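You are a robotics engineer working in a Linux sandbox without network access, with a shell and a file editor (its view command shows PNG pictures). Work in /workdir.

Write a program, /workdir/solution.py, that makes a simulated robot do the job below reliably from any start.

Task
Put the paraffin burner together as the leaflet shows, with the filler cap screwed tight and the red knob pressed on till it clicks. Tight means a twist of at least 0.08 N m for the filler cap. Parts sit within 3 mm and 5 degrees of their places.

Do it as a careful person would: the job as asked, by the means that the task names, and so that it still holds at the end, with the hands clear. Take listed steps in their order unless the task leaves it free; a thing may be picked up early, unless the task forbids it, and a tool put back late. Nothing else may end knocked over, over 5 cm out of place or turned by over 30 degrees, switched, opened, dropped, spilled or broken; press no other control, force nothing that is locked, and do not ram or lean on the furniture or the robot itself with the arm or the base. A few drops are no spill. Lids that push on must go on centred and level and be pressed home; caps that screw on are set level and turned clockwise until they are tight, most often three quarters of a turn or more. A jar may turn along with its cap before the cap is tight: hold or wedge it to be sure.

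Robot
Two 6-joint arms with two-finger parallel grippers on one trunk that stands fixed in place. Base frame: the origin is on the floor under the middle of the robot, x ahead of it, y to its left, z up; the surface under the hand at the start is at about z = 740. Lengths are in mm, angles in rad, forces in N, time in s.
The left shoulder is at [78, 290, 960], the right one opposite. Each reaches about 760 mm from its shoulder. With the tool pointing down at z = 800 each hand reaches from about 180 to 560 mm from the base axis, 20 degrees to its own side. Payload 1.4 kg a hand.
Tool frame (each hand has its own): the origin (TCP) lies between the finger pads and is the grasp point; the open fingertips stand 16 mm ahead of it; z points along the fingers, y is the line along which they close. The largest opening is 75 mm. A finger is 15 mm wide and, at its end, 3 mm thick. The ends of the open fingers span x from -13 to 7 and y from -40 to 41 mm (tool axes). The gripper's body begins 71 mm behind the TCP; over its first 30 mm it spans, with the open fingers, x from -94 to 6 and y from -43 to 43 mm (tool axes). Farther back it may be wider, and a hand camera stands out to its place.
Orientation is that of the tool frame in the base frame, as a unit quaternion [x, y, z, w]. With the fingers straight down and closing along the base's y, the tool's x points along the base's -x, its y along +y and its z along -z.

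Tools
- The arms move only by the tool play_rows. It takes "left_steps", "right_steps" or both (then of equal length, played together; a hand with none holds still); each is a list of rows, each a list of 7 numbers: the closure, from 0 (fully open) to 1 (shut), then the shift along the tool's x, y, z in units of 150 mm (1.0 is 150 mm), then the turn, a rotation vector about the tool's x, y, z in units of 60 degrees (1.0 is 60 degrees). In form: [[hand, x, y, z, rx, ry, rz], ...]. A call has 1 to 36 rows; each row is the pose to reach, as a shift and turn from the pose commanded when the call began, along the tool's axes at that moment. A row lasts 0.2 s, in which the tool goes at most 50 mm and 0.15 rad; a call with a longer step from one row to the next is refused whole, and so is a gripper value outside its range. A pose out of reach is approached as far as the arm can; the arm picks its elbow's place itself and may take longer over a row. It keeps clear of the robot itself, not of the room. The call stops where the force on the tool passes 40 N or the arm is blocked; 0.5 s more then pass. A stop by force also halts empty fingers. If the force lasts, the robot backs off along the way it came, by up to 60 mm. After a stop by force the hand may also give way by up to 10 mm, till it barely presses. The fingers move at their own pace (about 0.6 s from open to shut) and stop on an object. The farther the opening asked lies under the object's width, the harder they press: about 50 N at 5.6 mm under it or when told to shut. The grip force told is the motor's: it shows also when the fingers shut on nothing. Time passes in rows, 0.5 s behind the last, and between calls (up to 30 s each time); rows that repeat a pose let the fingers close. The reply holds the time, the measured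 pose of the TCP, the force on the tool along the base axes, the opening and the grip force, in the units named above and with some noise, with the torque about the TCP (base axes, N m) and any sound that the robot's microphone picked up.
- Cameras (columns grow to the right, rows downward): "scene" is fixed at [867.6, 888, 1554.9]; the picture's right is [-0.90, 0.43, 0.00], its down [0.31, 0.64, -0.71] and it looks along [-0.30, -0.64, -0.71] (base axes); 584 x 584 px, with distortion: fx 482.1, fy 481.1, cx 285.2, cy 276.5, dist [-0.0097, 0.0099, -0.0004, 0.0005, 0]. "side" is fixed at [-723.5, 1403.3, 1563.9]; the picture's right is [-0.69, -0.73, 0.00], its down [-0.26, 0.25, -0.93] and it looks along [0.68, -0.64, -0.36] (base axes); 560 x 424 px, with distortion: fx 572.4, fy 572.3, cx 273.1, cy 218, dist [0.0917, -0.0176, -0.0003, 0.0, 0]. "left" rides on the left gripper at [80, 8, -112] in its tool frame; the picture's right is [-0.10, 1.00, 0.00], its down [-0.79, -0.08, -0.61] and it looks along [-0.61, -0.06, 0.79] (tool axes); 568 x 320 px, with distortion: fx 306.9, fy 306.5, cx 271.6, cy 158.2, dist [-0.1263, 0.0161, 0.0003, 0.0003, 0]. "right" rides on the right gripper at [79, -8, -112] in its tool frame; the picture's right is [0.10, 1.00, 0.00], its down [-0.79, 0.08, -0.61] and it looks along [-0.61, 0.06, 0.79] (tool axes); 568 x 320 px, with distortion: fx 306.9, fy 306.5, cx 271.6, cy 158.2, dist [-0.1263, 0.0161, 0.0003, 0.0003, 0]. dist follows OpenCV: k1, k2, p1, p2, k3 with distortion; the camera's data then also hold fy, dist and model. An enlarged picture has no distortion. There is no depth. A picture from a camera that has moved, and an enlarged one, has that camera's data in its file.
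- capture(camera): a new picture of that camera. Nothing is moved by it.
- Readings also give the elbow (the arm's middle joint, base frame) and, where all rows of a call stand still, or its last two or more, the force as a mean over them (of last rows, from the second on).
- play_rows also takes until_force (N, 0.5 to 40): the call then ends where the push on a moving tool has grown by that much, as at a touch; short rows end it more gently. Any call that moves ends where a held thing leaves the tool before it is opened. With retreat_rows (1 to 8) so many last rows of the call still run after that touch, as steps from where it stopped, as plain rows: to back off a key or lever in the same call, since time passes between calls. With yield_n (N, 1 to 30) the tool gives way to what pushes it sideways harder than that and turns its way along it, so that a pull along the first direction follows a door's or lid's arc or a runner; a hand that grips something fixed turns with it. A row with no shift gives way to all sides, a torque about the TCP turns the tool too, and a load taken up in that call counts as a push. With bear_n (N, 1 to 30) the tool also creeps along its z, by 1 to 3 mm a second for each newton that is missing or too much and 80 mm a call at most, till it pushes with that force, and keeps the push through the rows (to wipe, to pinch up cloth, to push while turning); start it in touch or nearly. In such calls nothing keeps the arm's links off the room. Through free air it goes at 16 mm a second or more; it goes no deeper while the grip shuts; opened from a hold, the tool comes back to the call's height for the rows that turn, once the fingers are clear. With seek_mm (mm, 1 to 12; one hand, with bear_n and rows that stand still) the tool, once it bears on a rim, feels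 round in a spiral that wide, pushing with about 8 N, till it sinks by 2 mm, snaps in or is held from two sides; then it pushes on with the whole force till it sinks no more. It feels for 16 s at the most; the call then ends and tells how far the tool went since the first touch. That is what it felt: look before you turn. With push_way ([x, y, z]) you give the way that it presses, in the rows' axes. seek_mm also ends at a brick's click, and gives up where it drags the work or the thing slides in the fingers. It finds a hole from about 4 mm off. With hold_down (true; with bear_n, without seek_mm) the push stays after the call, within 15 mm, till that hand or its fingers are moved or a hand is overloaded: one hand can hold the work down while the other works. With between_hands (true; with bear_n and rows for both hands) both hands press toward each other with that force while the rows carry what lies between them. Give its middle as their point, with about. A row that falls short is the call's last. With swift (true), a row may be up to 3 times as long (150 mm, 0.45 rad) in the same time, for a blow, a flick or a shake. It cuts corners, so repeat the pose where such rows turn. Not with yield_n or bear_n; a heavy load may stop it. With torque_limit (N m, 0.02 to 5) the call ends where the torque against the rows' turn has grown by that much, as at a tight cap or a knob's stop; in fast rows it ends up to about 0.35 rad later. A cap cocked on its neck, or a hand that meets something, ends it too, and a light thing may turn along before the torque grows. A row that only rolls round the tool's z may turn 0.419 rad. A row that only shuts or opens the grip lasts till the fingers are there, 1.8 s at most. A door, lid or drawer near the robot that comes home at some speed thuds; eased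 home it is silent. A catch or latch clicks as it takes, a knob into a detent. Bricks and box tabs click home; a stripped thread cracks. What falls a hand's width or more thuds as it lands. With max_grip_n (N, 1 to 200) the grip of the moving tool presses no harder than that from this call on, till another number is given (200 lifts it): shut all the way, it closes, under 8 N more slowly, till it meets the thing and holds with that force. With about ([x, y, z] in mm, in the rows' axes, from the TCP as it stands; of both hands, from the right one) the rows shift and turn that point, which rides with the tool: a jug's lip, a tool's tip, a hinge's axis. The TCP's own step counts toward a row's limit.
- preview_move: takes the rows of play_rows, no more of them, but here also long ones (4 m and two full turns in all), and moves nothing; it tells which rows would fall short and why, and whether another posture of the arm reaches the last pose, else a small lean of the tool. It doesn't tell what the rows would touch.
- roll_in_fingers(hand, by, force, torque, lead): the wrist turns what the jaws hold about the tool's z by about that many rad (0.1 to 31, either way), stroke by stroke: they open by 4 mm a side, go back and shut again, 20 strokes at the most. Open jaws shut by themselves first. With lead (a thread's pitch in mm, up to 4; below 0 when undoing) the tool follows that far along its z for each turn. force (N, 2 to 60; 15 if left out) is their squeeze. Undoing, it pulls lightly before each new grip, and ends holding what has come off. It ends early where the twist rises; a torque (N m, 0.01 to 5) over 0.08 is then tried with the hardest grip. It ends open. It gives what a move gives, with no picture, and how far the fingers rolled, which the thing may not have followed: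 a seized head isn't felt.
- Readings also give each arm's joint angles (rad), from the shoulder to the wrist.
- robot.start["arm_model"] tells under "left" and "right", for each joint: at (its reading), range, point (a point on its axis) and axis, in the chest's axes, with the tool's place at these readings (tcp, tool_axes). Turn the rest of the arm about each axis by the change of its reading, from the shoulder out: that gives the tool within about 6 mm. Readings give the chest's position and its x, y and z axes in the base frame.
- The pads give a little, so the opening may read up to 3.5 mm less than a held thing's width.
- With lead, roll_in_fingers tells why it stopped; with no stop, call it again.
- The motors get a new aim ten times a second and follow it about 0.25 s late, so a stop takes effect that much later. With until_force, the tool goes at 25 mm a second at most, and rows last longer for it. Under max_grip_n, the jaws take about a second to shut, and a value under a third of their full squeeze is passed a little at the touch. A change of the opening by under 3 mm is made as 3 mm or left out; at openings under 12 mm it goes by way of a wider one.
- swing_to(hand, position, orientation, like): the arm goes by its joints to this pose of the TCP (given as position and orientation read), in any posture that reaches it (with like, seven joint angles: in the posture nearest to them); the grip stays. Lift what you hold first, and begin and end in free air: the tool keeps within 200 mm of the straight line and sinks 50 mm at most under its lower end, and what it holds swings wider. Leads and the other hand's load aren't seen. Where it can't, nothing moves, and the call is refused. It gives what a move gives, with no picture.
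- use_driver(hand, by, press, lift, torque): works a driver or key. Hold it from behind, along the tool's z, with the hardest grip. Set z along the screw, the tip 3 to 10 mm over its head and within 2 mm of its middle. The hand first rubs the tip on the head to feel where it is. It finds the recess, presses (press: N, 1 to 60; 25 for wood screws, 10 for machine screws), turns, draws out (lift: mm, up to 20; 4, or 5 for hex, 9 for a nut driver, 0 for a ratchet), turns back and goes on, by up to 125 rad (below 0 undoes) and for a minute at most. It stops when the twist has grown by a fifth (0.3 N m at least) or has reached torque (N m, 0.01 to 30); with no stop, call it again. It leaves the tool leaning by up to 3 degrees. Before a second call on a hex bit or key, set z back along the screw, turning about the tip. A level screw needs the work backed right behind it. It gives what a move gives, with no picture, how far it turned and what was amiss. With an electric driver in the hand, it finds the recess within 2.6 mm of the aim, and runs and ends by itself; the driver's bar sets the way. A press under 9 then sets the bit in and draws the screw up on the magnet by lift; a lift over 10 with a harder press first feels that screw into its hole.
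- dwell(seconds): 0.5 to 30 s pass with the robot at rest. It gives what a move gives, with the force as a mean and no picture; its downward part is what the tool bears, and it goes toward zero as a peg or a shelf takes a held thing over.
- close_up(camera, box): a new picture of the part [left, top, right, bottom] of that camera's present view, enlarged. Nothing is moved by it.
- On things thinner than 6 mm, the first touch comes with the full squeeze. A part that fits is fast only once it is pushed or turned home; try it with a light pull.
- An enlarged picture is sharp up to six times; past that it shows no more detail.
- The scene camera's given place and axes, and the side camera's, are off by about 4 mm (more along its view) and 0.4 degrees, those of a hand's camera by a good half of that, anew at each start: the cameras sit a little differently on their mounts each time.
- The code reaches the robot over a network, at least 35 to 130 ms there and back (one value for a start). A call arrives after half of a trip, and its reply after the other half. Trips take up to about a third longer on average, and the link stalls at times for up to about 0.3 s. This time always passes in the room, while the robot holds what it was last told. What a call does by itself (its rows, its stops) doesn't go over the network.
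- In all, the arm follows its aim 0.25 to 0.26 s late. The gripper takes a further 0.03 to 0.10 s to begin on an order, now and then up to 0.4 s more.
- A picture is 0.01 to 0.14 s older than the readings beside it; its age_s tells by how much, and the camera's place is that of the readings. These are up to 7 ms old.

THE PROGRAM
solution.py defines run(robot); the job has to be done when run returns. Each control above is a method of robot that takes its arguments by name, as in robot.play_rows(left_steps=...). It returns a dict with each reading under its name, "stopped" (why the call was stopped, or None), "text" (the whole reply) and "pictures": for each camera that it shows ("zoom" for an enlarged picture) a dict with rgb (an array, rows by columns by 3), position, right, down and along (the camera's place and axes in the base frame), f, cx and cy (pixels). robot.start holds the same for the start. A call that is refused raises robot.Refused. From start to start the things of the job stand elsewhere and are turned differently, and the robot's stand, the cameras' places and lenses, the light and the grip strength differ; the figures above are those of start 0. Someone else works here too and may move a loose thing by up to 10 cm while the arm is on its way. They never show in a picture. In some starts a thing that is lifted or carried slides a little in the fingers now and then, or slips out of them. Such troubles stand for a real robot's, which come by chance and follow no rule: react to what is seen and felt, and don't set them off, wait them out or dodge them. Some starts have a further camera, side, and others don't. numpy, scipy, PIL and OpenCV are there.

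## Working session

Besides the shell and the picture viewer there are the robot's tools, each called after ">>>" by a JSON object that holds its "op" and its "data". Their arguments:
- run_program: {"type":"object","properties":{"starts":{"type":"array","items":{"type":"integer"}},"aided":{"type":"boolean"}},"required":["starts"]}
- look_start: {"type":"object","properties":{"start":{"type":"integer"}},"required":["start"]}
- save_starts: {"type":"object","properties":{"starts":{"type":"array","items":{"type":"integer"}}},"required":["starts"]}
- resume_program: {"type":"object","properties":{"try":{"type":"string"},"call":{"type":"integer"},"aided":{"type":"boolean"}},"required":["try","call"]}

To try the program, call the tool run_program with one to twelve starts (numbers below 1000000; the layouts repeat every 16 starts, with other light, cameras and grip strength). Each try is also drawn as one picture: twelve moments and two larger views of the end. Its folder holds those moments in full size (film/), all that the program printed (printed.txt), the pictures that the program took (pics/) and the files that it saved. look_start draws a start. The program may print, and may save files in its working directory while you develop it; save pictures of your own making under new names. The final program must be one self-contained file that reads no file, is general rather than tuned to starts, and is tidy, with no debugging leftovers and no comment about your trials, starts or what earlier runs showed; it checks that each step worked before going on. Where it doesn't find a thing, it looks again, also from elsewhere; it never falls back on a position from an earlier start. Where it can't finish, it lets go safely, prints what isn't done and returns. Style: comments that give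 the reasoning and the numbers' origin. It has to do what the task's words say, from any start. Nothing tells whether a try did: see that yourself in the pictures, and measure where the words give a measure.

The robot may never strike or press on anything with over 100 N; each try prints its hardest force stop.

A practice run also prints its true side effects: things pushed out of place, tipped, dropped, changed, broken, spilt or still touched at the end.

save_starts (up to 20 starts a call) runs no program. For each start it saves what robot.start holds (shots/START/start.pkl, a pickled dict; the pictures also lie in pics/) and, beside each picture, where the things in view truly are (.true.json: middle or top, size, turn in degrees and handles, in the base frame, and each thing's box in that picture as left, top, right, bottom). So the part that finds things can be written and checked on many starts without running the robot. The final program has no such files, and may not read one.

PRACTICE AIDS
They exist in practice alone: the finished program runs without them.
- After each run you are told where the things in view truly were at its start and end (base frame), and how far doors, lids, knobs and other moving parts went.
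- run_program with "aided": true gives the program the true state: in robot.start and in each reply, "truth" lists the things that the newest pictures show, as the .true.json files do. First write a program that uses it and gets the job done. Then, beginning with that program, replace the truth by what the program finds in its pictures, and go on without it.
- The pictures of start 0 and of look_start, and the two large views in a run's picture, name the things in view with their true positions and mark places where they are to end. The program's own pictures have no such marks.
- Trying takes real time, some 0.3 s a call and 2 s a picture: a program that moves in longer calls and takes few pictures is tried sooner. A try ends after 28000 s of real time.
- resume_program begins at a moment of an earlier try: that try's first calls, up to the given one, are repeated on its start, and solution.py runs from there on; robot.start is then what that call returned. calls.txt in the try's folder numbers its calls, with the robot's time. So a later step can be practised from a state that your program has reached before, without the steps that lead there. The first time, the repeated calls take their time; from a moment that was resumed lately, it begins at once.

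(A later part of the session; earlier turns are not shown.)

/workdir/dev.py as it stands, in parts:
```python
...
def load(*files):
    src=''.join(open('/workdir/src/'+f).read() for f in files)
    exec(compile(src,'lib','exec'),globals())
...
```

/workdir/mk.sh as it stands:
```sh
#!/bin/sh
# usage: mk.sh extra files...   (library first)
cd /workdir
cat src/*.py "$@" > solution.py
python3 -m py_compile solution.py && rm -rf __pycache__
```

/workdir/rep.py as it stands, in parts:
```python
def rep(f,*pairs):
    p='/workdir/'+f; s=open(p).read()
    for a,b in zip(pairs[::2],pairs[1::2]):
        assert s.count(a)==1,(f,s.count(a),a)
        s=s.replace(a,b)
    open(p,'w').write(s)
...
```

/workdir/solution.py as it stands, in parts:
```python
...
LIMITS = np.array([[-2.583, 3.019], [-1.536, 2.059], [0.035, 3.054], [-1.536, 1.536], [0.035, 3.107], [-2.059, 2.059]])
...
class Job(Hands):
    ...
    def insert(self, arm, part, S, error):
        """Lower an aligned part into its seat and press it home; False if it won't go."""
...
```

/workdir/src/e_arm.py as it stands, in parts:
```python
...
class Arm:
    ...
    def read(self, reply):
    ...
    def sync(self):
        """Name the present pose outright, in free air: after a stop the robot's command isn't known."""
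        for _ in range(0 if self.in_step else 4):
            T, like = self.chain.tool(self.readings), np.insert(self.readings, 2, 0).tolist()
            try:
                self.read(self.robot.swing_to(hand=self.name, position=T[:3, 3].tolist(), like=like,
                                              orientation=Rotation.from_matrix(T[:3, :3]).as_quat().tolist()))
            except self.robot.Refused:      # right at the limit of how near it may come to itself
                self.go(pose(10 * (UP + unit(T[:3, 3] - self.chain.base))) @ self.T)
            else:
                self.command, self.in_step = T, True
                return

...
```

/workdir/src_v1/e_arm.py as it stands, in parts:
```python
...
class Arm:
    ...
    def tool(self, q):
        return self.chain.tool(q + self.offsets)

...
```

```bash
cd /workdir && python3 -c "
import pickle,numpy as np
for s in range(1000,1020):
    d=pickle.load(open('shots/%d/start.pkl'%s,'rb'))
    print(s,s%16,*[(d[a+'_position'],d[a+'_joint angles'][4]) for a in ('left','right')])
"; grep -l "out of reach" runs/*/log.txt | wc -l; for f in runs/02[0-9]*/log.txt runs/03*/log.txt; do n=$(grep -c "out of reach" $f); [ $n -gt 0 ] && echo $f $n $(grep "out of reach" $f | head -1 | cut -c1-200); done; sed -n 136,141p runs/032_start38/log.txt | cut -c1-250;  grep -n "18.0 mm" runs/032_start38/log.txt | head -3 | cut -c1-100; sed -n 138,146p runs/032_start38/calls.txt
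```

```text
1000 8 ([318.6, 98.6, 979.9], 1.372) ([303.8, -134.7, 979.1], 1.34)
1001 9 ([306.7, 245.0, 982.2], 1.344) ([298.3, -404.9, 976.4], 1.304)
1002 10 ([301.9, 253.1, 980.3], 1.309) ([292.7, -412.2, 976.7], 1.309)
1003 11 ([251.1, 480.0, 999.3], 1.384) ([271.0, -448.5, 977.7], 1.304)
1004 12 ([297.2, 151.3, 979.4], 1.332) ([264.5, -461.6, 977.8], 1.304)
1005 13 ([303.8, 136.9, 1012.5], 1.468) ([251.6, -477.6, 1003.1], 1.401)
1006 14 ([340.4, 264.5, 978.9], 1.337) ([287.9, -427.1, 1010.6], 1.435)
1007 15 ([303.5, 141.3, 979.4], 1.344) ([307.9, -129.4, 980.1], 1.347)
1008 0 ([294.6, 157.2, 1018.2], 1.48) ([267.4, -456.9, 1027.1], 1.492)
1009 1 ([318.2, 106.7, 980.1], 1.372) ([338.5, -202.2, 980.3], 1.349)
1010 2 ([276.0, 187.3, 1023.2], 1.487) ([287.3, -422.2, 977.5], 1.309)
1011 3 ([265.5, 290.8, 980.3], 1.316) ([272.3, 26.7, 979.4], 1.487)
1012 4 ([310.8, 244.8, 979.9], 1.321) ([283.9, -427.6, 976.1], 1.304)
1013 5 ([280.7, 183.4, 1019.4], 1.471) ([310.8, -122.9, 980.9], 1.344)
1014 6 ([289.5, 158.1, 979.4], 1.349) ([264.5, -72.3, 980.2], 1.323)
1015 7 ([258.8, 84.7, 1002.1], 1.426) ([260.4, -461.7, 1013.7], 1.443)
1016 8 ([262.8, 72.8, 979.9], 1.337) ([249.8, -481.1, 1025.3], 1.487)
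1017 9 ([286.8, 267.0, 981.6], 1.337) ([298.4, -403.8, 976.5], 1.306)
1018 10 ([336.3, 206.3, 980.6], 1.339) ([291.6, -411.5, 976.4], 1.309)
1019 11 ([249.7, 478.3, 979.4], 1.306) ([273.0, -450.1, 1029.1], 1.503)
9
runs/023_start61/log.txt 1 [ 1853|1813 565] REPLY left ['left hand out of reach, approached as far as the arm can: row 18 (row 18: the arm would meet the other arm; short by 4.0 mm and 0.017 rad)']
runs/025_start133/log.txt 2 [ 1447|1740 300] REPLY right ['right hand out of reach, approached as far as the arm can: row 7 (row 7: the arm would meet the other arm; short by 7.0 mm and 0.017 rad)']
runs/032_start38/log.txt 8197 [ 6| 15 5] REPLY left ['left hand out of reach, approached as far as the arm can: row 1 (row 1: joint 4 at its end (1 is at the shoulder); short by 9.0 mm and 0.0 rad)']
[  126|  87    9]   REPLY left ['left hand out of reach, approached as far as the arm can: row 1 (row 1: joint 4 at its end (1 is at the shoulder); short by 8.0 mm and 0.035 rad)']
[  127|  88    9]   REPLY left ['left hand out of reach, approached as far as the arm can: row 1 (row 1: joint 4 at its end (1 is at the shoulder); short by 19.0 mm and 0.052 rad)']
[  128|  88    9]   REPLY left ['left hand out of reach, approached as far as the arm can: row 1 (row 1: joint 4 at its end (1 is at the shoulder); short by 9.0 mm and 0.035 rad)']
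[  129|  89    9]   REPLY left ['left hand out of reach, approached as far as the arm can: row 1 (row 1: joint 4 at its end (1 is at the shoulder); short by 8.0 mm and 0.035 rad)']
[  130|  90    9]   REPLY left ['left hand out of reach, approached as far as the arm can: row 1 (row 1: joint 4 at its end (1 is at the shoulder); short by 7.0 mm and 0.035 rad)']
[  130|  90    9]   REPLY left ['left hand out of reach, approached as far as the arm can: row 1 (row 1: joint 4 at its end (1 is at the shoulder); short by 8.0 mm and 0.035 rad)']
142:[  131|  91    9]   REPLY left ['left hand out of reach, approached as far as the arm can: row 1
138 127.8 s play_rows
139 128.7 s play_rows
140 129.6 s play_rows
141 130.5 s play_rows
142 131.4 s play_rows
143 132.3 s swing_to
144 136.8 s play_rows
145 136.9 s capture
146 137.8 s close_up
```

```bash
cd /workdir && rm -rf src_bak8 && cp -r src src_bak8 && python3 - <<'E'
from rep import *
rep('src/e_arm.py', '''            T, like = self.chain.tool(self.readings), np.insert(self.readings, 2, 0).tolist()
''', '''            # A joint may be read as up to 0.02 rad past its stop, and from there no row can be played.
            readings = np.clip(self.readings, LIMITS[:, 0] + 0.04, LIMITS[:, 1] - 0.04)
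            T, like = self.chain.tool(readings), np.insert(readings, 2, 0).tolist()
''')
E
./mk.sh exp/dbg.py && python3 -c "import ast;ast.parse(open('solution.py').read())" && tail -12 solution.py; cat fin.sh; cat src/d_cal.py
```

```text
_run = run
def run(robot):
    import cProfile, pstats, resource
    prof = cProfile.Profile()
    try:
        prof.runcall(_run, robot) if PROFILE else _run(robot)
    finally:
        say('END rss', resource.getrusage(resource.RUSAGE_SELF).ru_maxrss // 1024)
        pickle.dump(DBG.get('sightings'), open('sightings.pkl', 'wb'))
        if PROFILE: prof.dump_stats('prof.out')
PROFILE = False
#!/bin/sh
cd /workdir
cat src/*.py | grep -v -E '\bsay\(|\bnote\(|DBG' > solution.py
python3 -m py_compile solution.py && rm -rf __pycache__


# ---------------------------------------------------------------- calibration

class Calibration:
    """What the readings don't know, by least squares over sightings of the tank from the hands.

    Unknowns: sixteen errors of each arm (see Arm.posture, footing and mount), the table's z, and x, y and turn of the
    tank for each place where it has stood.
    """
    PLAY = np.radians([0.16, 0.04, 0.04, 0.06, 0.06, 0.06])      # the gears' play, new at every pose
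    # The task's figures: some mm and 2 to 6 degrees at the hand (mostly the wrist's), 0.2 degrees at the camera.
    ARM_DOUBT = np.r_[np.radians([0.8] * 3 + [3.0] * 3), [12] * 3, 0.012, np.radians([0.4] * 3 + [0.25] * 3)]
    SURPRISE = 30.0       # a cost that six degrees of freedom all but never reach by chance

    def __init__(self):
        self.x = np.r_[np.zeros(32), TABLE]
        self.sightings, self.places, self.cost = [], [], 0.0      # places: which one each sighting shows; -1 if false

    @property
    def table(self):
        return self.x[32]

    def tank(self, place=None, x=None):
        x = self.x if x is None else x
        at = 33 + 3 * (max(self.places) if place is None else place)
        return pose(x[[at, at + 1, 32]], yawed(x[at + 2]))

    def count(self, arm):
        return sum(s[0] is arm and place >= 0 for s, place in zip(self.sightings, self.places))

    def linearise(self):
        """For each sighting: the tank's pose by it, how that changes with the arms' errors, and its weight."""
        out = []
        for arm, readings, seen, cov in self.sightings:
            P, J = arm.camera(readings) @ seen, np.zeros((6, 32))
            J[:, arm.slots] = np.transpose([twist_between(P, arm.camera(readings, step) @ seen) / step.max()
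                                            for step in np.diag(self.ARM_DOUBT / 20)])
            play = J[:, arm.slots][:, :6] * self.PLAY
            out.append((P, J, np.linalg.inv(play @ play.T + cov / 4 + spread(0.5, 0.05, 0.05))))
        return out

    def solve(self, linear, places):
        """Cost and unknowns if the sightings show these places."""
        x = np.r_[self.x[:33], np.zeros(3 * max(places) + 3)]
        expected = np.r_[np.zeros(32), TABLE, np.zeros(len(x) - 33)]
        prior = np.r_[self.ARM_DOUBT, self.ARM_DOUBT, 3.0, np.full(len(x) - 33, 1e6)] ** -2.0
        used = [(*terms, place) for terms, place in zip(linear, places) if place >= 0]
        for P, _, _, place in used:
            x[33 + 3 * place:36 + 3 * place] = P[0, 3], P[1, 3], heading_of(P[:, 0])
        H, g, cost = np.diag(prior), prior * (expected - x), prior @ (expected - x) ** 2
        for P, by_arms, W, place in used:
            miss, J = twist_between(P, self.tank(place, x)), np.c_[by_arms, np.zeros((6, len(x) - 32))]
            J[:3, [33 + 3 * place, 34 + 3 * place, 32]], J[3:, 35 + 3 * place] = -P[:3, :3].T, -P[2, :3]
            H, g, cost = H + J.T @ W @ J, g + J.T @ W @ miss, cost + miss @ W @ miss
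        step = np.linalg.solve(H, g)
        return cost - step @ g + self.SURPRISE * (0.6 * max(places) + places.count(-1)), x + step

    def update(self, arm, seen, cov):
        """Take in the tank's pose in the frame of an arm's camera; False if it can't be right."""
        self.sightings.append((arm, arm.readings, seen, cov))
        linear, places = self.linearise(), self.places + [max(self.places + [0])]
        if self.solve(linear, places)[0] > self.cost + 0.5 * self.SURPRISE:
            # The tank may have been moved before one of the last sightings, or one of them may be false.
            choices = [places]
            for k in range(len(places))[-8:]:
                choices.append(places[:k] + [max(places[:k] + [-1]) + 1] * (len(places) - k))
                choices.append(places[:k] + [-1] + places[k + 1:])
            places = min((c for c in choices if max(c) >= 0), key=lambda choice: self.solve(linear, choice)[0])
        self.places, self.x = places, self.solve(linear, places)[1]
        self.cost, self.x = self.solve(self.linearise(), places)
        return places[-1] >= 0
```

>>> {"op": "run_program", "data": {"starts": [38,166,167,168,169,170,171,172,173,174,175,176]}}

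```text
start 38: the program ran to its end; ended at 1064 s after 405 calls; force stops 0; side effects: none; picture: runs/035_start38/film.png
truly, at the start (base frame, mm): paraffin burner tank middle [570.0, 270.0, 791.0], turned -90.0 degrees; burner wick middle [541.0, 95.0, 762.0], turned 83.0 degrees; burner collar middle [372.0, 53.0, 758.0], turned 122.0 degrees; narrow flame tube middle [503.0, -161.0, 773.0], turned 116.0 degrees; wide flame tube middle [404.0, 325.0, 780.0], turned 32.0 degrees; burner jacket middle [399.0, 166.0, 780.0], turned -163.0 degrees; flame spreader middle [483.0, -88.0, 754.0], turned -118.0 degrees; burner leg middle [607.0, -72.0, 819.0], turned -70.0 degrees; burner leg middle [624.0, -119.0, 819.0], turned -70.0 degrees; burner leg middle [642.0, -166.0, 819.0], turned -70.0 degrees; pot stand middle [526.0, 622.0, 753.0], turned 30.0 degrees; filler cap middle [341.0, 451.0, 749.0], turned 144.0 degrees; wick knob middle [539.0, 428.0, 749.0], turned 114.0 degrees; leg holder middle [624.0, -119.0, 756.0], turned -70.0 degrees
truly, at the end (base frame, mm): paraffin burner tank middle [570.0, 270.0, 791.0], turned -90.0 degrees; burner wick middle [673.0, 102.0, 759.0], turned 59.0 degrees; burner collar middle [372.0, 53.0, 758.0], turned 122.0 degrees; narrow flame tube middle [503.0, -161.0, 773.0], turned 116.0 degrees; wide flame tube middle [404.0, 325.0, 780.0], turned 32.0 degrees; burner jacket middle [399.0, 166.0, 780.0], turned -163.0 degrees; flame spreader middle [483.0, -88.0, 754.0], turned -118.0 degrees; burner leg middle [607.0, -72.0, 819.0], turned -70.0 degrees; burner leg middle [624.0, -119.0, 819.0], turned -70.0 degrees; burner leg middle [642.0, -166.0, 819.0], turned -70.0 degrees;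 pot stand middle [526.0, 622.0, 753.0], turned 30.0 degrees; filler cap middle [508.0, 270.0, 806.0], turned 111.0 degrees; wick knob middle [601.0, 216.0, 811.0], turned 89.0 degrees
At the wick: the wick isn't where it was.
At the wick: the left arm was stopped on its way: stopped in row 6 (left hand): the held thing left the tool; the commanded pose is now the measured one.
At the wick: the wick slipped out of the fingers.
At the wick: no hand could take the wick where it was.
At the wick: no hand could take the wick where it was.
Not in place: wick, collar, narrow tube, wide tube, jacket, spreader, leg, leg, leg, pot stand.

start 166: the program ran to its end; ended at 2002 s after 896 calls; force stops 0; side effects: none; picture: runs/035_start166/film.png
truly, at the start (base frame, mm): paraffin burner tank middle [570.0, 270.0, 791.0], turned -90.0 degrees; burner wick middle [541.0, 95.0, 762.0], turned 83.0 degrees; burner collar middle [372.0, 53.0, 758.0], turned 122.0 degrees; narrow flame tube middle [503.0, -161.0, 773.0], turned 116.0 degrees; wide flame tube middle [404.0, 325.0, 780.0], turned 32.0 degrees; burner jacket middle [399.0, 166.0, 780.0], turned -163.0 degrees; flame spreader middle [483.0, -87.0, 754.0], turned -118.0 degrees; burner leg middle [607.0, -72.0, 819.0], turned -70.0 degrees; burner leg middle [624.0, -119.0, 819.0], turned -70.0 degrees; burner leg middle [642.0, -166.0, 819.0], turned -70.0 degrees; pot stand middle [526.0, 622.0, 753.0], turned 30.0 degrees; filler cap middle [341.0, 451.0, 749.0], turned 144.0 degrees; wick knob middle [539.0, 428.0, 749.0], turned 114.0 degrees; leg holder middle [624.0, -119.0, 756.0], turned -70.0 degrees
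truly, at the end (base frame, mm): paraffin burner tank middle [570.0, 270.0, 791.0], turned -90.0 degrees; burner wick middle [570.0, 270.0, 817.0], turned 87.0 degrees; burner collar middle [570.0, 270.0, 813.0], turned 171.0 degrees; narrow flame tube middle [569.0, 270.0, 868.0], turned 159.0 degrees; wide flame tube middle [569.0, 270.0, 863.0], turned 26.0 degrees; burner jacket middle [570.0, 270.0, 857.0], turned -145.0 degrees; flame spreader middle [570.0, 270.0, 905.0], turned -81.0 degrees; burner leg middle [643.0, 270.0, 864.0], turned -39.0 degrees; burner leg middle [532.0, 206.0, 864.0], turned -40.0 degrees; burner leg middle [532.0, 334.0, 864.0], turned 9.0 degrees; pot stand middle [570.0, 269.0, 933.0], turned 30.0 degrees; filler cap middle [508.0, 270.0, 806.0], turned 111.0 degrees; wick knob middle [600.0, 216.0, 811.0], turned 90.0 degrees
The burner is put together.

start 167: the program ran to its end; ended at 2322 s after 1001 calls; force stops 0; side effects: none; picture: runs/035_start167/film.png
truly, at the start (base frame, mm): paraffin burner tank middle [571.0, 139.0, 791.0], turned -3.0 degrees; burner wick middle [667.0, -34.0, 762.0], turned 138.0 degrees; burner collar middle [573.0, -77.0, 758.0], turned 69.0 degrees; narrow flame tube middle [628.0, -198.0, 773.0], turned -48.0 degrees; wide flame tube middle [553.0, 301.0, 780.0], turned 158.0 degrees; burner jacket middle [424.0, -386.0, 780.0], turned -134.0 degrees; flame spreader middle [444.0, -78.0, 754.0], turned 30.0 degrees; burner leg middle [457.0, -176.0, 819.0], turned -112.0 degrees; burner leg middle [438.0, -222.0, 819.0], turned -112.0 degrees; burner leg middle [420.0, -269.0, 819.0], turned -112.0 degrees; pot stand middle [482.0, 492.0, 753.0], turned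 -137.0 degrees; filler cap middle [406.0, 11.0, 749.0], turned -140.0 degrees; wick knob middle [442.0, 277.0, 749.0], turned -11.0 degrees; leg holder middle [438.0, -222.0, 756.0], turned -112.0 degrees
truly, at the end (base frame, mm): paraffin burner tank middle [571.0, 136.0, 791.0], turned -4.0 degrees; burner wick middle [570.0, 136.0, 817.0], turned 169.0 degrees; burner collar middle [571.0, 136.0, 813.0], turned 87.0 degrees; narrow flame tube middle [570.0, 136.0, 868.0], turned 29.0 degrees; wide flame tube middle [570.0, 136.0, 863.0], turned 140.0 degrees; burner jacket middle [570.0, 136.0, 857.0], turned -64.0 degrees; flame spreader middle [569.0, 136.0, 905.0], turned 57.0 degrees; burner leg middle [633.0, 94.0, 864.0], turned -80.0 degrees; burner leg middle [576.0, 210.0, 864.0], turned -67.0 degrees; burner leg middle [504.0, 103.0, 864.0], turned -73.0 degrees; pot stand middle [571.0, 136.0, 933.0], turned 116.0 degrees; filler cap middle [566.0, 74.0, 806.0], turned -157.0 degrees; wick knob middle [626.0, 163.0, 811.0], turned -8.0 degrees; leg holder middle [436.0, -219.0, 756.0], turned -111.0 degrees
At the filler cap: the filler cap isn't where it was.
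The burner is put together.

start 168: the program ran to its end; ended at 2139 s after 923 calls; force stops 0; side effects: none; picture: runs/035_start168/film.png
truly, at the start (base frame, mm): paraffin burner tank middle [531.0, 112.0, 791.0], turned -83.0 degrees; burner wick middle [607.0, -133.0, 762.0], turned 73.0 degrees; burner collar middle [715.0, -237.0, 758.0], turned 39.0 degrees; narrow flame tube middle [611.0, -300.0, 773.0], turned 30.0 degrees; wide flame tube middle [370.0, 276.0, 780.0], turned -160.0 degrees; burner jacket middle [483.0, -71.0, 780.0], turned -108.0 degrees; flame spreader middle [257.0, -188.0, 754.0], turned 50.0 degrees; burner leg middle [473.0, -205.0, 819.0], turned -102.0 degrees; burner leg middle [462.0, -254.0, 819.0], turned -102.0 degrees; burner leg middle [452.0, -303.0, 819.0], turned -102.0 degrees; pot stand middle [548.0, 536.0, 753.0], turned 68.0 degrees; filler cap middle [367.0, 38.0, 749.0], turned 11.0 degrees; wick knob middle [377.0, 344.0, 749.0], turned 46.0 degrees; leg holder middle [462.0, -254.0, 756.0], turned -102.0 degrees
truly, at the end (base frame, mm): paraffin burner tank middle [531.0, 113.0, 791.0], turned -84.0 degrees; burner wick middle [530.0, 113.0, 817.0], turned 117.0 degrees; burner collar middle [531.0, 113.0, 813.0], turned 74.0 degrees; narrow flame tube middle [531.0, 112.0, 868.0], turned 47.0 degrees; wide flame tube middle [531.0, 113.0, 863.0], turned -175.0 degrees; burner jacket middle [531.0, 113.0, 857.0], turned -84.0 degrees; flame spreader middle [531.0, 113.0, 905.0], turned 112.0 degrees; burner leg middle [604.0, 121.0, 864.0], turned -57.0 degrees; burner leg middle [486.0, 172.0, 864.0], turned -58.0 degrees; burner leg middle [501.0, 44.0, 864.0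], turned -64.0 degrees; pot stand middle [531.0, 112.0, 933.0], turned 36.0 degrees; filler cap middle [469.0, 106.0, 806.0], turned -4.0 degrees; wick knob middle [568.0, 63.0, 811.0], turned 56.0 degrees; leg holder middle [458.0, -251.0, 756.0], turned -102.0 degrees
The burner is put together.

start 169: the program ran to its end; ended at 2271 s after 966 calls; force stops 0; side effects: none; picture: runs/035_start169/film.png
truly, at the start (base frame, mm): paraffin burner tank middle [568.0, 281.0, 791.0], turned -95.0 degrees; burner wick middle [331.0, 119.0, 762.0], turned -77.0 degrees; burner collar middle [763.0, -175.0, 758.0], turned -142.0 degrees; narrow flame tube middle [459.0, 139.0, 773.0], turned -6.0 degrees; wide flame tube middle [517.0, 474.0, 780.0], turned -17.0 degrees; burner jacket middle [688.0, -79.0, 780.0], turned 3.0 degrees; flame spreader middle [534.0, 128.0, 754.0], turned -112.0 degrees; burner leg middle [455.0, -96.0, 819.0], turned -72.0 degrees; burner leg middle [470.0, -144.0, 819.0], turned -72.0 degrees; burner leg middle [485.0, -192.0, 819.0], turned -72.0 degrees; pot stand middle [404.0, 695.0, 753.0], turned -50.0 degrees; filler cap middle [420.0, 335.0, 749.0], turned 37.0 degrees; wick knob middle [412.0, 209.0, 749.0], turned 137.0 degrees; leg holder middle [470.0, -144.0, 756.0], turned -72.0 degrees
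truly, at the end (base frame, mm): paraffin burner tank middle [568.0, 282.0, 791.0], turned -95.0 degrees; burner wick middle [569.0, 282.0, 817.0], turned -45.0 degrees; burner collar middle [569.0, 281.0, 813.0], turned -83.0 degrees; narrow flame tube middle [569.0, 281.0, 868.0], turned 14.0 degrees; wide flame tube middle [569.0, 280.0, 863.0], turned -38.0 degrees; burner jacket middle [568.0, 281.0, 857.0], turned 66.0 degrees; flame spreader middle [569.0, 281.0, 905.0], turned -96.0 degrees; burner leg middle [642.0, 275.0, 864.0], turned -29.0 degrees; burner leg middle [537.0, 349.0, 864.0], turned -19.0 degrees; burner leg middle [526.0, 221.0, 864.0], turned -32.0 degrees; pot stand middle [568.0, 282.0, 933.0], turned -95.0 degrees; filler cap middle [506.0, 287.0, 806.0], turned 30.0 degrees; wick knob middle [594.0, 225.0, 811.0], turned 143.0 degrees; leg holder middle [468.0, -139.0, 756.0], turned -73.0 degrees
The burner is put together.

start 170: the program ran to its end; ended at 2313 s after 969 calls; force stops 0; side effects: none; picture: runs/035_start170/film.png
truly, at the start (base frame, mm): paraffin burner tank middle [495.0, 324.0, 791.0], turned -98.0 degrees; burner wick middle [397.0, 161.0, 762.0], turned 64.0 degrees; burner collar middle [330.0, 45.0, 758.0], turned -58.0 degrees; narrow flame tube middle [515.0, 86.0, 773.0], turned -37.0 degrees; wide flame tube middle [327.0, 256.0, 780.0], turned 134.0 degrees; burner jacket middle [669.0, -141.0, 780.0], turned 135.0 degrees; flame spreader middle [631.0, -268.0, 754.0], turned 67.0 degrees; burner leg middle [461.0, -112.0, 819.0], turned -61.0 degrees; burner leg middle [485.0, -156.0, 819.0], turned -61.0 degrees; burner leg middle [509.0, -200.0, 819.0], turned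 -61.0 degrees; pot stand middle [354.0, 586.0, 753.0], turned -154.0 degrees; filler cap middle [547.0, 164.0, 749.0], turned 2.0 degrees; wick knob middle [519.0, 490.0, 749.0], turned -134.0 degrees; leg holder middle [485.0, -156.0, 756.0], turned -61.0 degrees
truly, at the end (base frame, mm): paraffin burner tank middle [495.0, 324.0, 791.0], turned -98.0 degrees; burner wick middle [495.0, 324.0, 817.0], turned 90.0 degrees; burner collar middle [495.0, 324.0, 813.0], turned -24.0 degrees; narrow flame tube middle [495.0, 325.0, 868.0], turned -8.0 degrees; wide flame tube middle [495.0, 325.0, 863.0], turned 163.0 degrees; burner jacket middle [494.0, 325.0, 857.0], turned 180.0 degrees; flame spreader middle [495.0, 324.0, 905.0], turned 162.0 degrees; burner leg middle [568.0, 314.0, 864.0], turned -10.0 degrees; burner leg middle [467.0, 393.0, 864.0], turned 2.0 degrees; burner leg middle [449.0, 266.0, 864.0], turned -16.0 degrees; pot stand middle [496.0, 325.0, 933.0], turned 142.0 degrees; filler cap middle [434.0, 333.0, 806.0], turned 38.0 degrees; wick knob middle [518.0, 267.0, 811.0], turned -162.0 degrees; leg holder middle [483.0, -152.0, 756.0], turned -61.0 degrees
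At the leg: the left hand can't reach [557. 321. 961.].
The burner is put together.

start 171: the program ran to its end; ended at 2218 s after 938 calls; force stops 0; side effects: none; picture: runs/035_start171/film.png
truly, at the start (base frame, mm): paraffin burner tank middle [525.0, 197.0, 791.0], turned 113.0 degrees; burner wick middle [603.0, -13.0, 762.0], turned -132.0 degrees; burner collar middle [248.0, 289.0, 758.0], turned -56.0 degrees; narrow flame tube middle [527.0, -229.0, 773.0], turned -132.0 degrees; wide flame tube middle [644.0, 530.0, 780.0], turned -61.0 degrees; burner jacket middle [554.0, -157.0, 780.0], turned -85.0 degrees; flame spreader middle [363.0, -83.0, 754.0], turned 19.0 degrees; burner leg middle [457.0, -49.0, 819.0], turned -91.0 degrees; burner leg middle [456.0, -99.0, 819.0], turned -91.0 degrees; burner leg middle [455.0, -149.0, 819.0], turned -91.0 degrees; pot stand middle [367.0, 573.0, 753.0], turned 162.0 degrees; filler cap middle [533.0, 356.0, 749.0], turned -96.0 degrees; wick knob middle [354.0, 260.0, 749.0], turned 100.0 degrees; leg holder middle [456.0, -99.0, 756.0], turned -91.0 degrees
truly, at the end (base frame, mm): paraffin burner tank middle [526.0, 197.0, 791.0], turned 113.0 degrees; burner wick middle [526.0, 197.0, 817.0], turned -114.0 degrees; burner collar middle [526.0, 197.0, 813.0], turned 19.0 degrees; narrow flame tube middle [526.0, 198.0, 868.0], turned -97.0 degrees; wide flame tube middle [526.0, 197.0, 863.0], turned -93.0 degrees; burner jacket middle [526.0, 197.0, 857.0], turned -38.0 degrees; flame spreader middle [526.0, 197.0, 905.0], turned 72.0 degrees; burner leg middle [586.0, 154.0, 865.0], turned -66.0 degrees; burner leg middle [534.0, 271.0, 864.0], turned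 -50.0 degrees; burner leg middle [458.0, 168.0, 865.0], turned -60.0 degrees; pot stand middle [526.0, 198.0, 933.0], turned 113.0 degrees; filler cap middle [583.0, 222.0, 806.0], turned -96.0 degrees; wick knob middle [476.0, 234.0, 811.0], turned 99.0 degrees; leg holder middle [456.0, -96.0, 756.0], turned -91.0 degrees
The burner is put together.

start 172: the program ran to its end; ended at 2293 s after 996 calls; force stops 0; side effects: none; picture: runs/035_start172/film.png
truly, at the start (base frame, mm): paraffin burner tank middle [551.0, 160.0, 791.0], turned -88.0 degrees; burner wick middle [549.0, -336.0, 762.0], turned 97.0 degrees; burner collar middle [490.0, -66.0, 758.0], turned 60.0 degrees; narrow flame tube middle [577.0, -223.0, 773.0], turned 113.0 degrees; wide flame tube middle [687.0, 358.0, 780.0], turned -87.0 degrees; burner jacket middle [615.0, -78.0, 780.0], turned 51.0 degrees; flame spreader middle [460.0, 25.0, 754.0], turned 156.0 degrees; burner leg middle [452.0, -171.0, 819.0], turned -64.0 degrees; burner leg middle [474.0, -216.0, 819.0], turned -64.0 degrees; burner leg middle [496.0, -261.0, 819.0], turned -64.0 degrees; pot stand middle [563.0, 612.0, 753.0], turned 158.0 degrees; filler cap middle [431.0, 416.0, 749.0], turned 40.0 degrees; wick knob middle [377.0, 183.0, 749.0], turned -173.0 degrees; leg holder middle [474.0, -216.0, 756.0], turned -64.0 degrees
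truly, at the end (base frame, mm): paraffin burner tank middle [551.0, 160.0, 791.0], turned -88.0 degrees; burner wick middle [550.0, 160.0, 817.0], turned 130.0 degrees; burner collar middle [549.0, 160.0, 813.0], turned 83.0 degrees; narrow flame tube middle [550.0, 160.0, 868.0], turned -152.0 degrees; wide flame tube middle [550.0, 160.0, 863.0], turned -112.0 degrees; burner jacket middle [550.0, 160.0, 857.0], turned 54.0 degrees; flame spreader middle [550.0, 160.0, 905.0], turned 174.0 degrees; burner leg middle [625.0, 162.0, 864.0], turned -26.0 degrees; burner leg middle [516.0, 95.0, 864.0], turned -36.0 degrees; burner leg middle [511.0, 223.0, 864.0], turned -34.0 degrees; pot stand middle [550.0, 161.0, 933.0], turned 152.0 degrees; filler cap middle [489.0, 158.0, 806.0], turned 4.0 degrees; wick knob middle [583.0, 107.0, 811.0], turned -173.0 degrees; leg holder middle [470.0, -216.0, 756.0], turned -65.0 degrees
The burner is put together.

start 173: the program ran to its end; ended at 1991 s after 903 calls; force stops 0; side effects: none; picture: runs/035_start173/film.png
truly, at the start (base frame, mm): paraffin burner tank middle [534.0, 136.0, 791.0], turned -102.0 degrees; burner wick middle [581.0, -83.0, 762.0], turned 3.0 degrees; burner collar middle [385.0, -38.0, 758.0], turned -124.0 degrees; narrow flame tube middle [363.0, -340.0, 773.0], turned -48.0 degrees; wide flame tube middle [358.0, 197.0, 780.0], turned -36.0 degrees; burner jacket middle [253.0, -167.0, 780.0], turned -174.0 degrees; flame spreader middle [644.0, -294.0, 754.0], turned 102.0 degrees; burner leg middle [467.0, -155.0, 819.0], turned -83.0 degrees; burner leg middle [473.0, -205.0, 819.0], turned -83.0 degrees; burner leg middle [479.0, -254.0, 819.0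], turned -83.0 degrees; pot stand middle [631.0, 411.0, 753.0], turned 91.0 degrees; filler cap middle [346.0, 275.0, 749.0], turned -165.0 degrees; wick knob middle [462.0, 395.0, 749.0], turned -117.0 degrees; leg holder middle [473.0, -205.0, 756.0], turned -83.0 degrees
truly, at the end (base frame, mm): paraffin burner tank middle [535.0, 135.0, 791.0], turned -102.0 degrees; burner wick middle [534.0, 136.0, 817.0], turned 35.0 degrees; burner collar middle [534.0, 136.0, 813.0], turned -97.0 degrees; narrow flame tube middle [535.0, 135.0, 868.0], turned 32.0 degrees; wide flame tube middle [535.0, 136.0, 863.0], turned -35.0 degrees; burner jacket middle [535.0, 136.0, 857.0], turned -96.0 degrees; flame spreader middle [535.0, 135.0, 905.0], turned 129.0 degrees; burner leg middle [607.0, 120.0, 864.0], turned -53.0 degrees; burner leg middle [485.0, 80.0, 864.0], turned -39.0 degrees; burner leg middle [512.0, 206.0, 864.0], turned -55.0 degrees; pot stand middle [535.0, 135.0, 933.0], turned 18.0 degrees; filler cap middle [474.0, 149.0, 806.0], turned 135.0 degrees; wick knob middle [553.0, 76.0, 811.0], turned -154.0 degrees; leg holder middle [471.0, -204.0, 756.0], turned -84.0 degrees
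The burner is put together.

start 174: the program ran to its end; ended at 2280 s after 991 calls; force stops 0; side effects: none; picture: runs/035_start174/film.png
truly, at the start (base frame, mm): paraffin burner tank middle [517.0, 268.0, 791.0], turned -89.0 degrees; burner wick middle [534.0, 73.0, 762.0], turned -175.0 degrees; burner collar middle [258.0, -88.0, 758.0], turned -157.0 degrees; narrow flame tube middle [399.0, 135.0, 773.0], turned 34.0 degrees; wide flame tube middle [314.0, 222.0, 780.0], turned 87.0 degrees; burner jacket middle [718.0, -75.0, 780.0], turned 179.0 degrees; flame spreader middle [410.0, -250.0, 754.0], turned -40.0 degrees; burner leg middle [487.0, -147.0, 819.0], turned -84.0 degrees; burner leg middle [492.0, -197.0, 819.0], turned -84.0 degrees; burner leg middle [498.0, -247.0, 819.0], turned -84.0 degrees; pot stand middle [597.0, 585.0, 753.0], turned -142.0 degrees; filler cap middle [378.0, 421.0, 749.0], turned 31.0 degrees; wick knob middle [283.0, 290.0, 749.0], turned -66.0 degrees; leg holder middle [492.0, -197.0, 756.0], turned -84.0 degrees
truly, at the end (base frame, mm): paraffin burner tank middle [516.0, 268.0, 791.0], turned -89.0 degrees; burner wick middle [516.0, 268.0, 817.0], turned -151.0 degrees; burner collar middle [516.0, 267.0, 813.0], turned -84.0 degrees; narrow flame tube middle [516.0, 268.0, 868.0], turned 55.0 degrees; wide flame tube middle [516.0, 267.0, 863.0], turned 115.0 degrees; burner jacket middle [516.0, 267.0, 857.0], turned -120.0 degrees; flame spreader middle [517.0, 268.0, 905.0], turned 10.0 degrees; burner leg middle [590.0, 269.0, 865.0], turned -44.0 degrees; burner leg middle [480.0, 203.0, 864.0], turned -49.0 degrees; burner leg middle [478.0, 331.0, 864.0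], turned 11.0 degrees; pot stand middle [516.0, 268.0, 933.0], turned 151.0 degrees; filler cap middle [454.0, 266.0, 806.0], turned 6.0 degrees; wick knob middle [548.0, 214.0, 811.0], turned -14.0 degrees; leg holder middle [491.0, -194.0, 756.0], turned -84.0 degrees
At the spreader: the spreader isn't where it was.
At the leg: there is no way to the leg.
The burner is put together.

start 175: the program ran to its end; ended at 2146 s after 930 calls; force stops 0; side effects: none; picture: runs/035_start175/film.png
truly, at the start (base frame, mm): paraffin burner tank middle [539.0, 186.0, 791.0], turned -168.0 degrees; burner wick middle [516.0, 15.0, 762.0], turned 16.0 degrees; burner collar middle [303.0, -224.0, 758.0], turned -87.0 degrees; narrow flame tube middle [691.0, -217.0, 773.0], turned -150.0 degrees; wide flame tube middle [520.0, 413.0, 780.0], turned -37.0 degrees; burner jacket middle [710.0, -22.0, 780.0], turned 32.0 degrees; flame spreader middle [347.0, -143.0, 754.0], turned -154.0 degrees; burner leg middle [523.0, -175.0, 819.0], turned -99.0 degrees; burner leg middle [515.0, -224.0, 819.0], turned -99.0 degrees; burner leg middle [507.0, -274.0, 819.0], turned -99.0 degrees; pot stand middle [390.0, 601.0, 753.0], turned -128.0 degrees; filler cap middle [406.0, 388.0, 749.0], turned -21.0 degrees; wick knob middle [291.0, 277.0, 749.0], turned 139.0 degrees; leg holder middle [515.0, -224.0, 756.0], turned -99.0 degrees
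truly, at the end (base frame, mm): paraffin burner tank middle [538.0, 186.0, 791.0], turned -168.0 degrees; burner wick middle [538.0, 187.0, 817.0], turned 35.0 degrees; burner collar middle [538.0, 186.0, 813.0], turned -35.0 degrees; narrow flame tube middle [538.0, 187.0, 868.0], turned -143.0 degrees; wide flame tube middle [538.0, 186.0, 863.0], turned -72.0 degrees; burner jacket middle [539.0, 187.0, 857.0], turned 54.0 degrees; flame spreader middle [539.0, 186.0, 905.0], turned -113.0 degrees; burner leg middle [593.0, 236.0, 864.0], turned -75.0 degrees; burner leg middle [468.0, 209.0, 864.0], turned -58.0 degrees; burner leg middle [554.0, 114.0, 864.0], turned -63.0 degrees; pot stand middle [538.0, 187.0, 933.0], turned -168.0 degrees; filler cap middle [525.0, 247.0, 806.0], turned -42.0 degrees; wick knob middle [492.0, 145.0, 811.0], turned 154.0 degrees; leg holder middle [511.0, -222.0, 756.0], turned -100.0 degrees
At the spreader: the spreader isn't where it was.
The burner is put together.

start 176: the program ran to its end; ended at 2356 s after 1004 calls; force stops 0; side effects: none; picture: runs/035_start176/film.png
truly, at the start (base frame, mm): paraffin burner tank middle [502.0, 241.0, 791.0], turned -175.0 degrees; burner wick middle [573.0, 100.0, 762.0], turned 11.0 degrees; burner collar middle [400.0, -119.0, 758.0], turned 132.0 degrees; narrow flame tube middle [581.0, -155.0, 773.0], turned 54.0 degrees; wide flame tube middle [326.0, 272.0, 780.0], turned 156.0 degrees; burner jacket middle [669.0, -188.0, 780.0], turned 52.0 degrees; flame spreader middle [482.0, -100.0, 754.0], turned 180.0 degrees; burner leg middle [346.0, -232.0, 819.0], turned -83.0 degrees; burner leg middle [352.0, -281.0, 819.0], turned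 -83.0 degrees; burner leg middle [358.0, -331.0, 819.0], turned -83.0 degrees; pot stand middle [608.0, 524.0, 753.0], turned 64.0 degrees; filler cap middle [439.0, 0.0, 749.0], turned -118.0 degrees; wick knob middle [341.0, 196.0, 749.0], turned -36.0 degrees; leg holder middle [352.0, -281.0, 756.0], turned -83.0 degrees
truly, at the end (base frame, mm): paraffin burner tank middle [502.0, 241.0, 791.0], turned -174.0 degrees; burner wick middle [502.0, 241.0, 817.0], turned 24.0 degrees; burner collar middle [502.0, 241.0, 813.0], turned -180.0 degrees; narrow flame tube middle [503.0, 241.0, 868.0], turned 89.0 degrees; wide flame tube middle [502.0, 241.0, 863.0], turned 152.0 degrees; burner jacket middle [502.0, 242.0, 857.0], turned 107.0 degrees; flame spreader middle [503.0, 242.0, 905.0], turned -144.0 degrees; burner leg middle [562.0, 284.0, 865.0], turned -22.0 degrees; burner leg middle [509.0, 167.0, 864.0], turned -20.0 degrees; burner leg middle [434.0, 271.0, 864.0], turned -20.0 degrees; pot stand middle [503.0, 241.0, 933.0], turned 66.0 degrees; filler cap middle [496.0, 303.0, 806.0], turned -78.0 degrees; wick knob middle [452.0, 205.0, 811.0], turned -14.0 degrees; leg holder middle [350.0, -273.0, 756.0], turned -83.0 degrees
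At the collar: the collar isn't where it was.
The burner is put together.
```

```bash
cd /workdir && grep -n "TROUBLE\|plan \|nudge\|lies wick\|ends wick\|REPLY" runs/035_start38/log.txt | cut -c1-220 | tail -30
```

```text
47:[  281| 736  121] plan knob 5.64 left 28.0 direct takes 3.4 mounts 1.69 direct 5.64
85:[  400| 848  128]   REPLY left ['heard: snap']
91:[  412| 862  132] plan filler cap 5.33 left 10.0 direct takes 3.08 mounts 1.8 direct 5.33
221:[  714|1156  153] plan wick 2.48 left 20.0 direct takes 1.11 mounts 1.37 direct 2.48
224:[  736|1169  154] TROUBLE wick the wick isn't where it was
226:[  814|1252  179] #50 lies wick 0.59 -0.0 0.4 [0.59 0.18 0.31 0.23 0.33 0.28 0.44] [211, 213, 265, 263, 218, 211, 263]
227:[  829|1260  180] #51 ends wick [0.61 0.52 0.47] [0.53 0.42]
228:[  829|1260  180] #52 ends wick [0.44 0.42 0.39] [0.53 0.42]
229:[  829|1262  181] plan wick 6.17 left 36.0 direct takes 3.43 mounts 1.37 direct 6.17
250:[  885|1304  185]   REPLY left ['stopped in row 6 (left hand): the held thing left the tool; the commanded pose is now the measured one']
251:[  885|1304  185] TROUBLE wick the left arm was stopped on its way: stopped in row 6 (left hand): the held thing left the tool; the commanded pose is now the measured one
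252:[  885|1304  185] TROUBLE wick the wick slipped out of the fingers
254:[  951|1371  209] #59 lies wick 0.73 90.01 0.54 [0.18 0.21 0.73 0.73 0.18 0.57 0.14] [211, 211, 265, 265, 238, 213, 265]
255:[  962|1380  210] #60 ends wick [0.73 0.68 0.68] [0.69 0.54]
256:[  962|1380  210] #61 ends wick [0.56 0.53 0.54] [0.69 0.54]
257:[  962|1395  215] plan wick inf left -25.0 direct takes inf mounts inf direct inf
258:[  962|1397  217] TROUBLE wick no hand could take the wick where it was
260:[ 1038|1484  243] #62 lies wick 0.73 90.07 0.63 [0.17 0.18 0.73 0.73 0.18 0.57 0.14] [211, 213, 265, 265, 245, 213, 265]
261:[ 1049|1491  244] #63 ends wick [0.74 0.68 0.66] [0.69 0.55]
262:[ 1049|1491  244] #64 ends wick [0.58 0.53 0.54] [0.69 0.55]
263:[ 1049|1499  249] plan wick inf left -25.0 direct takes inf mounts inf direct inf
264:[ 1049|1500  251] TROUBLE wick no hand could take the wick where it was
```

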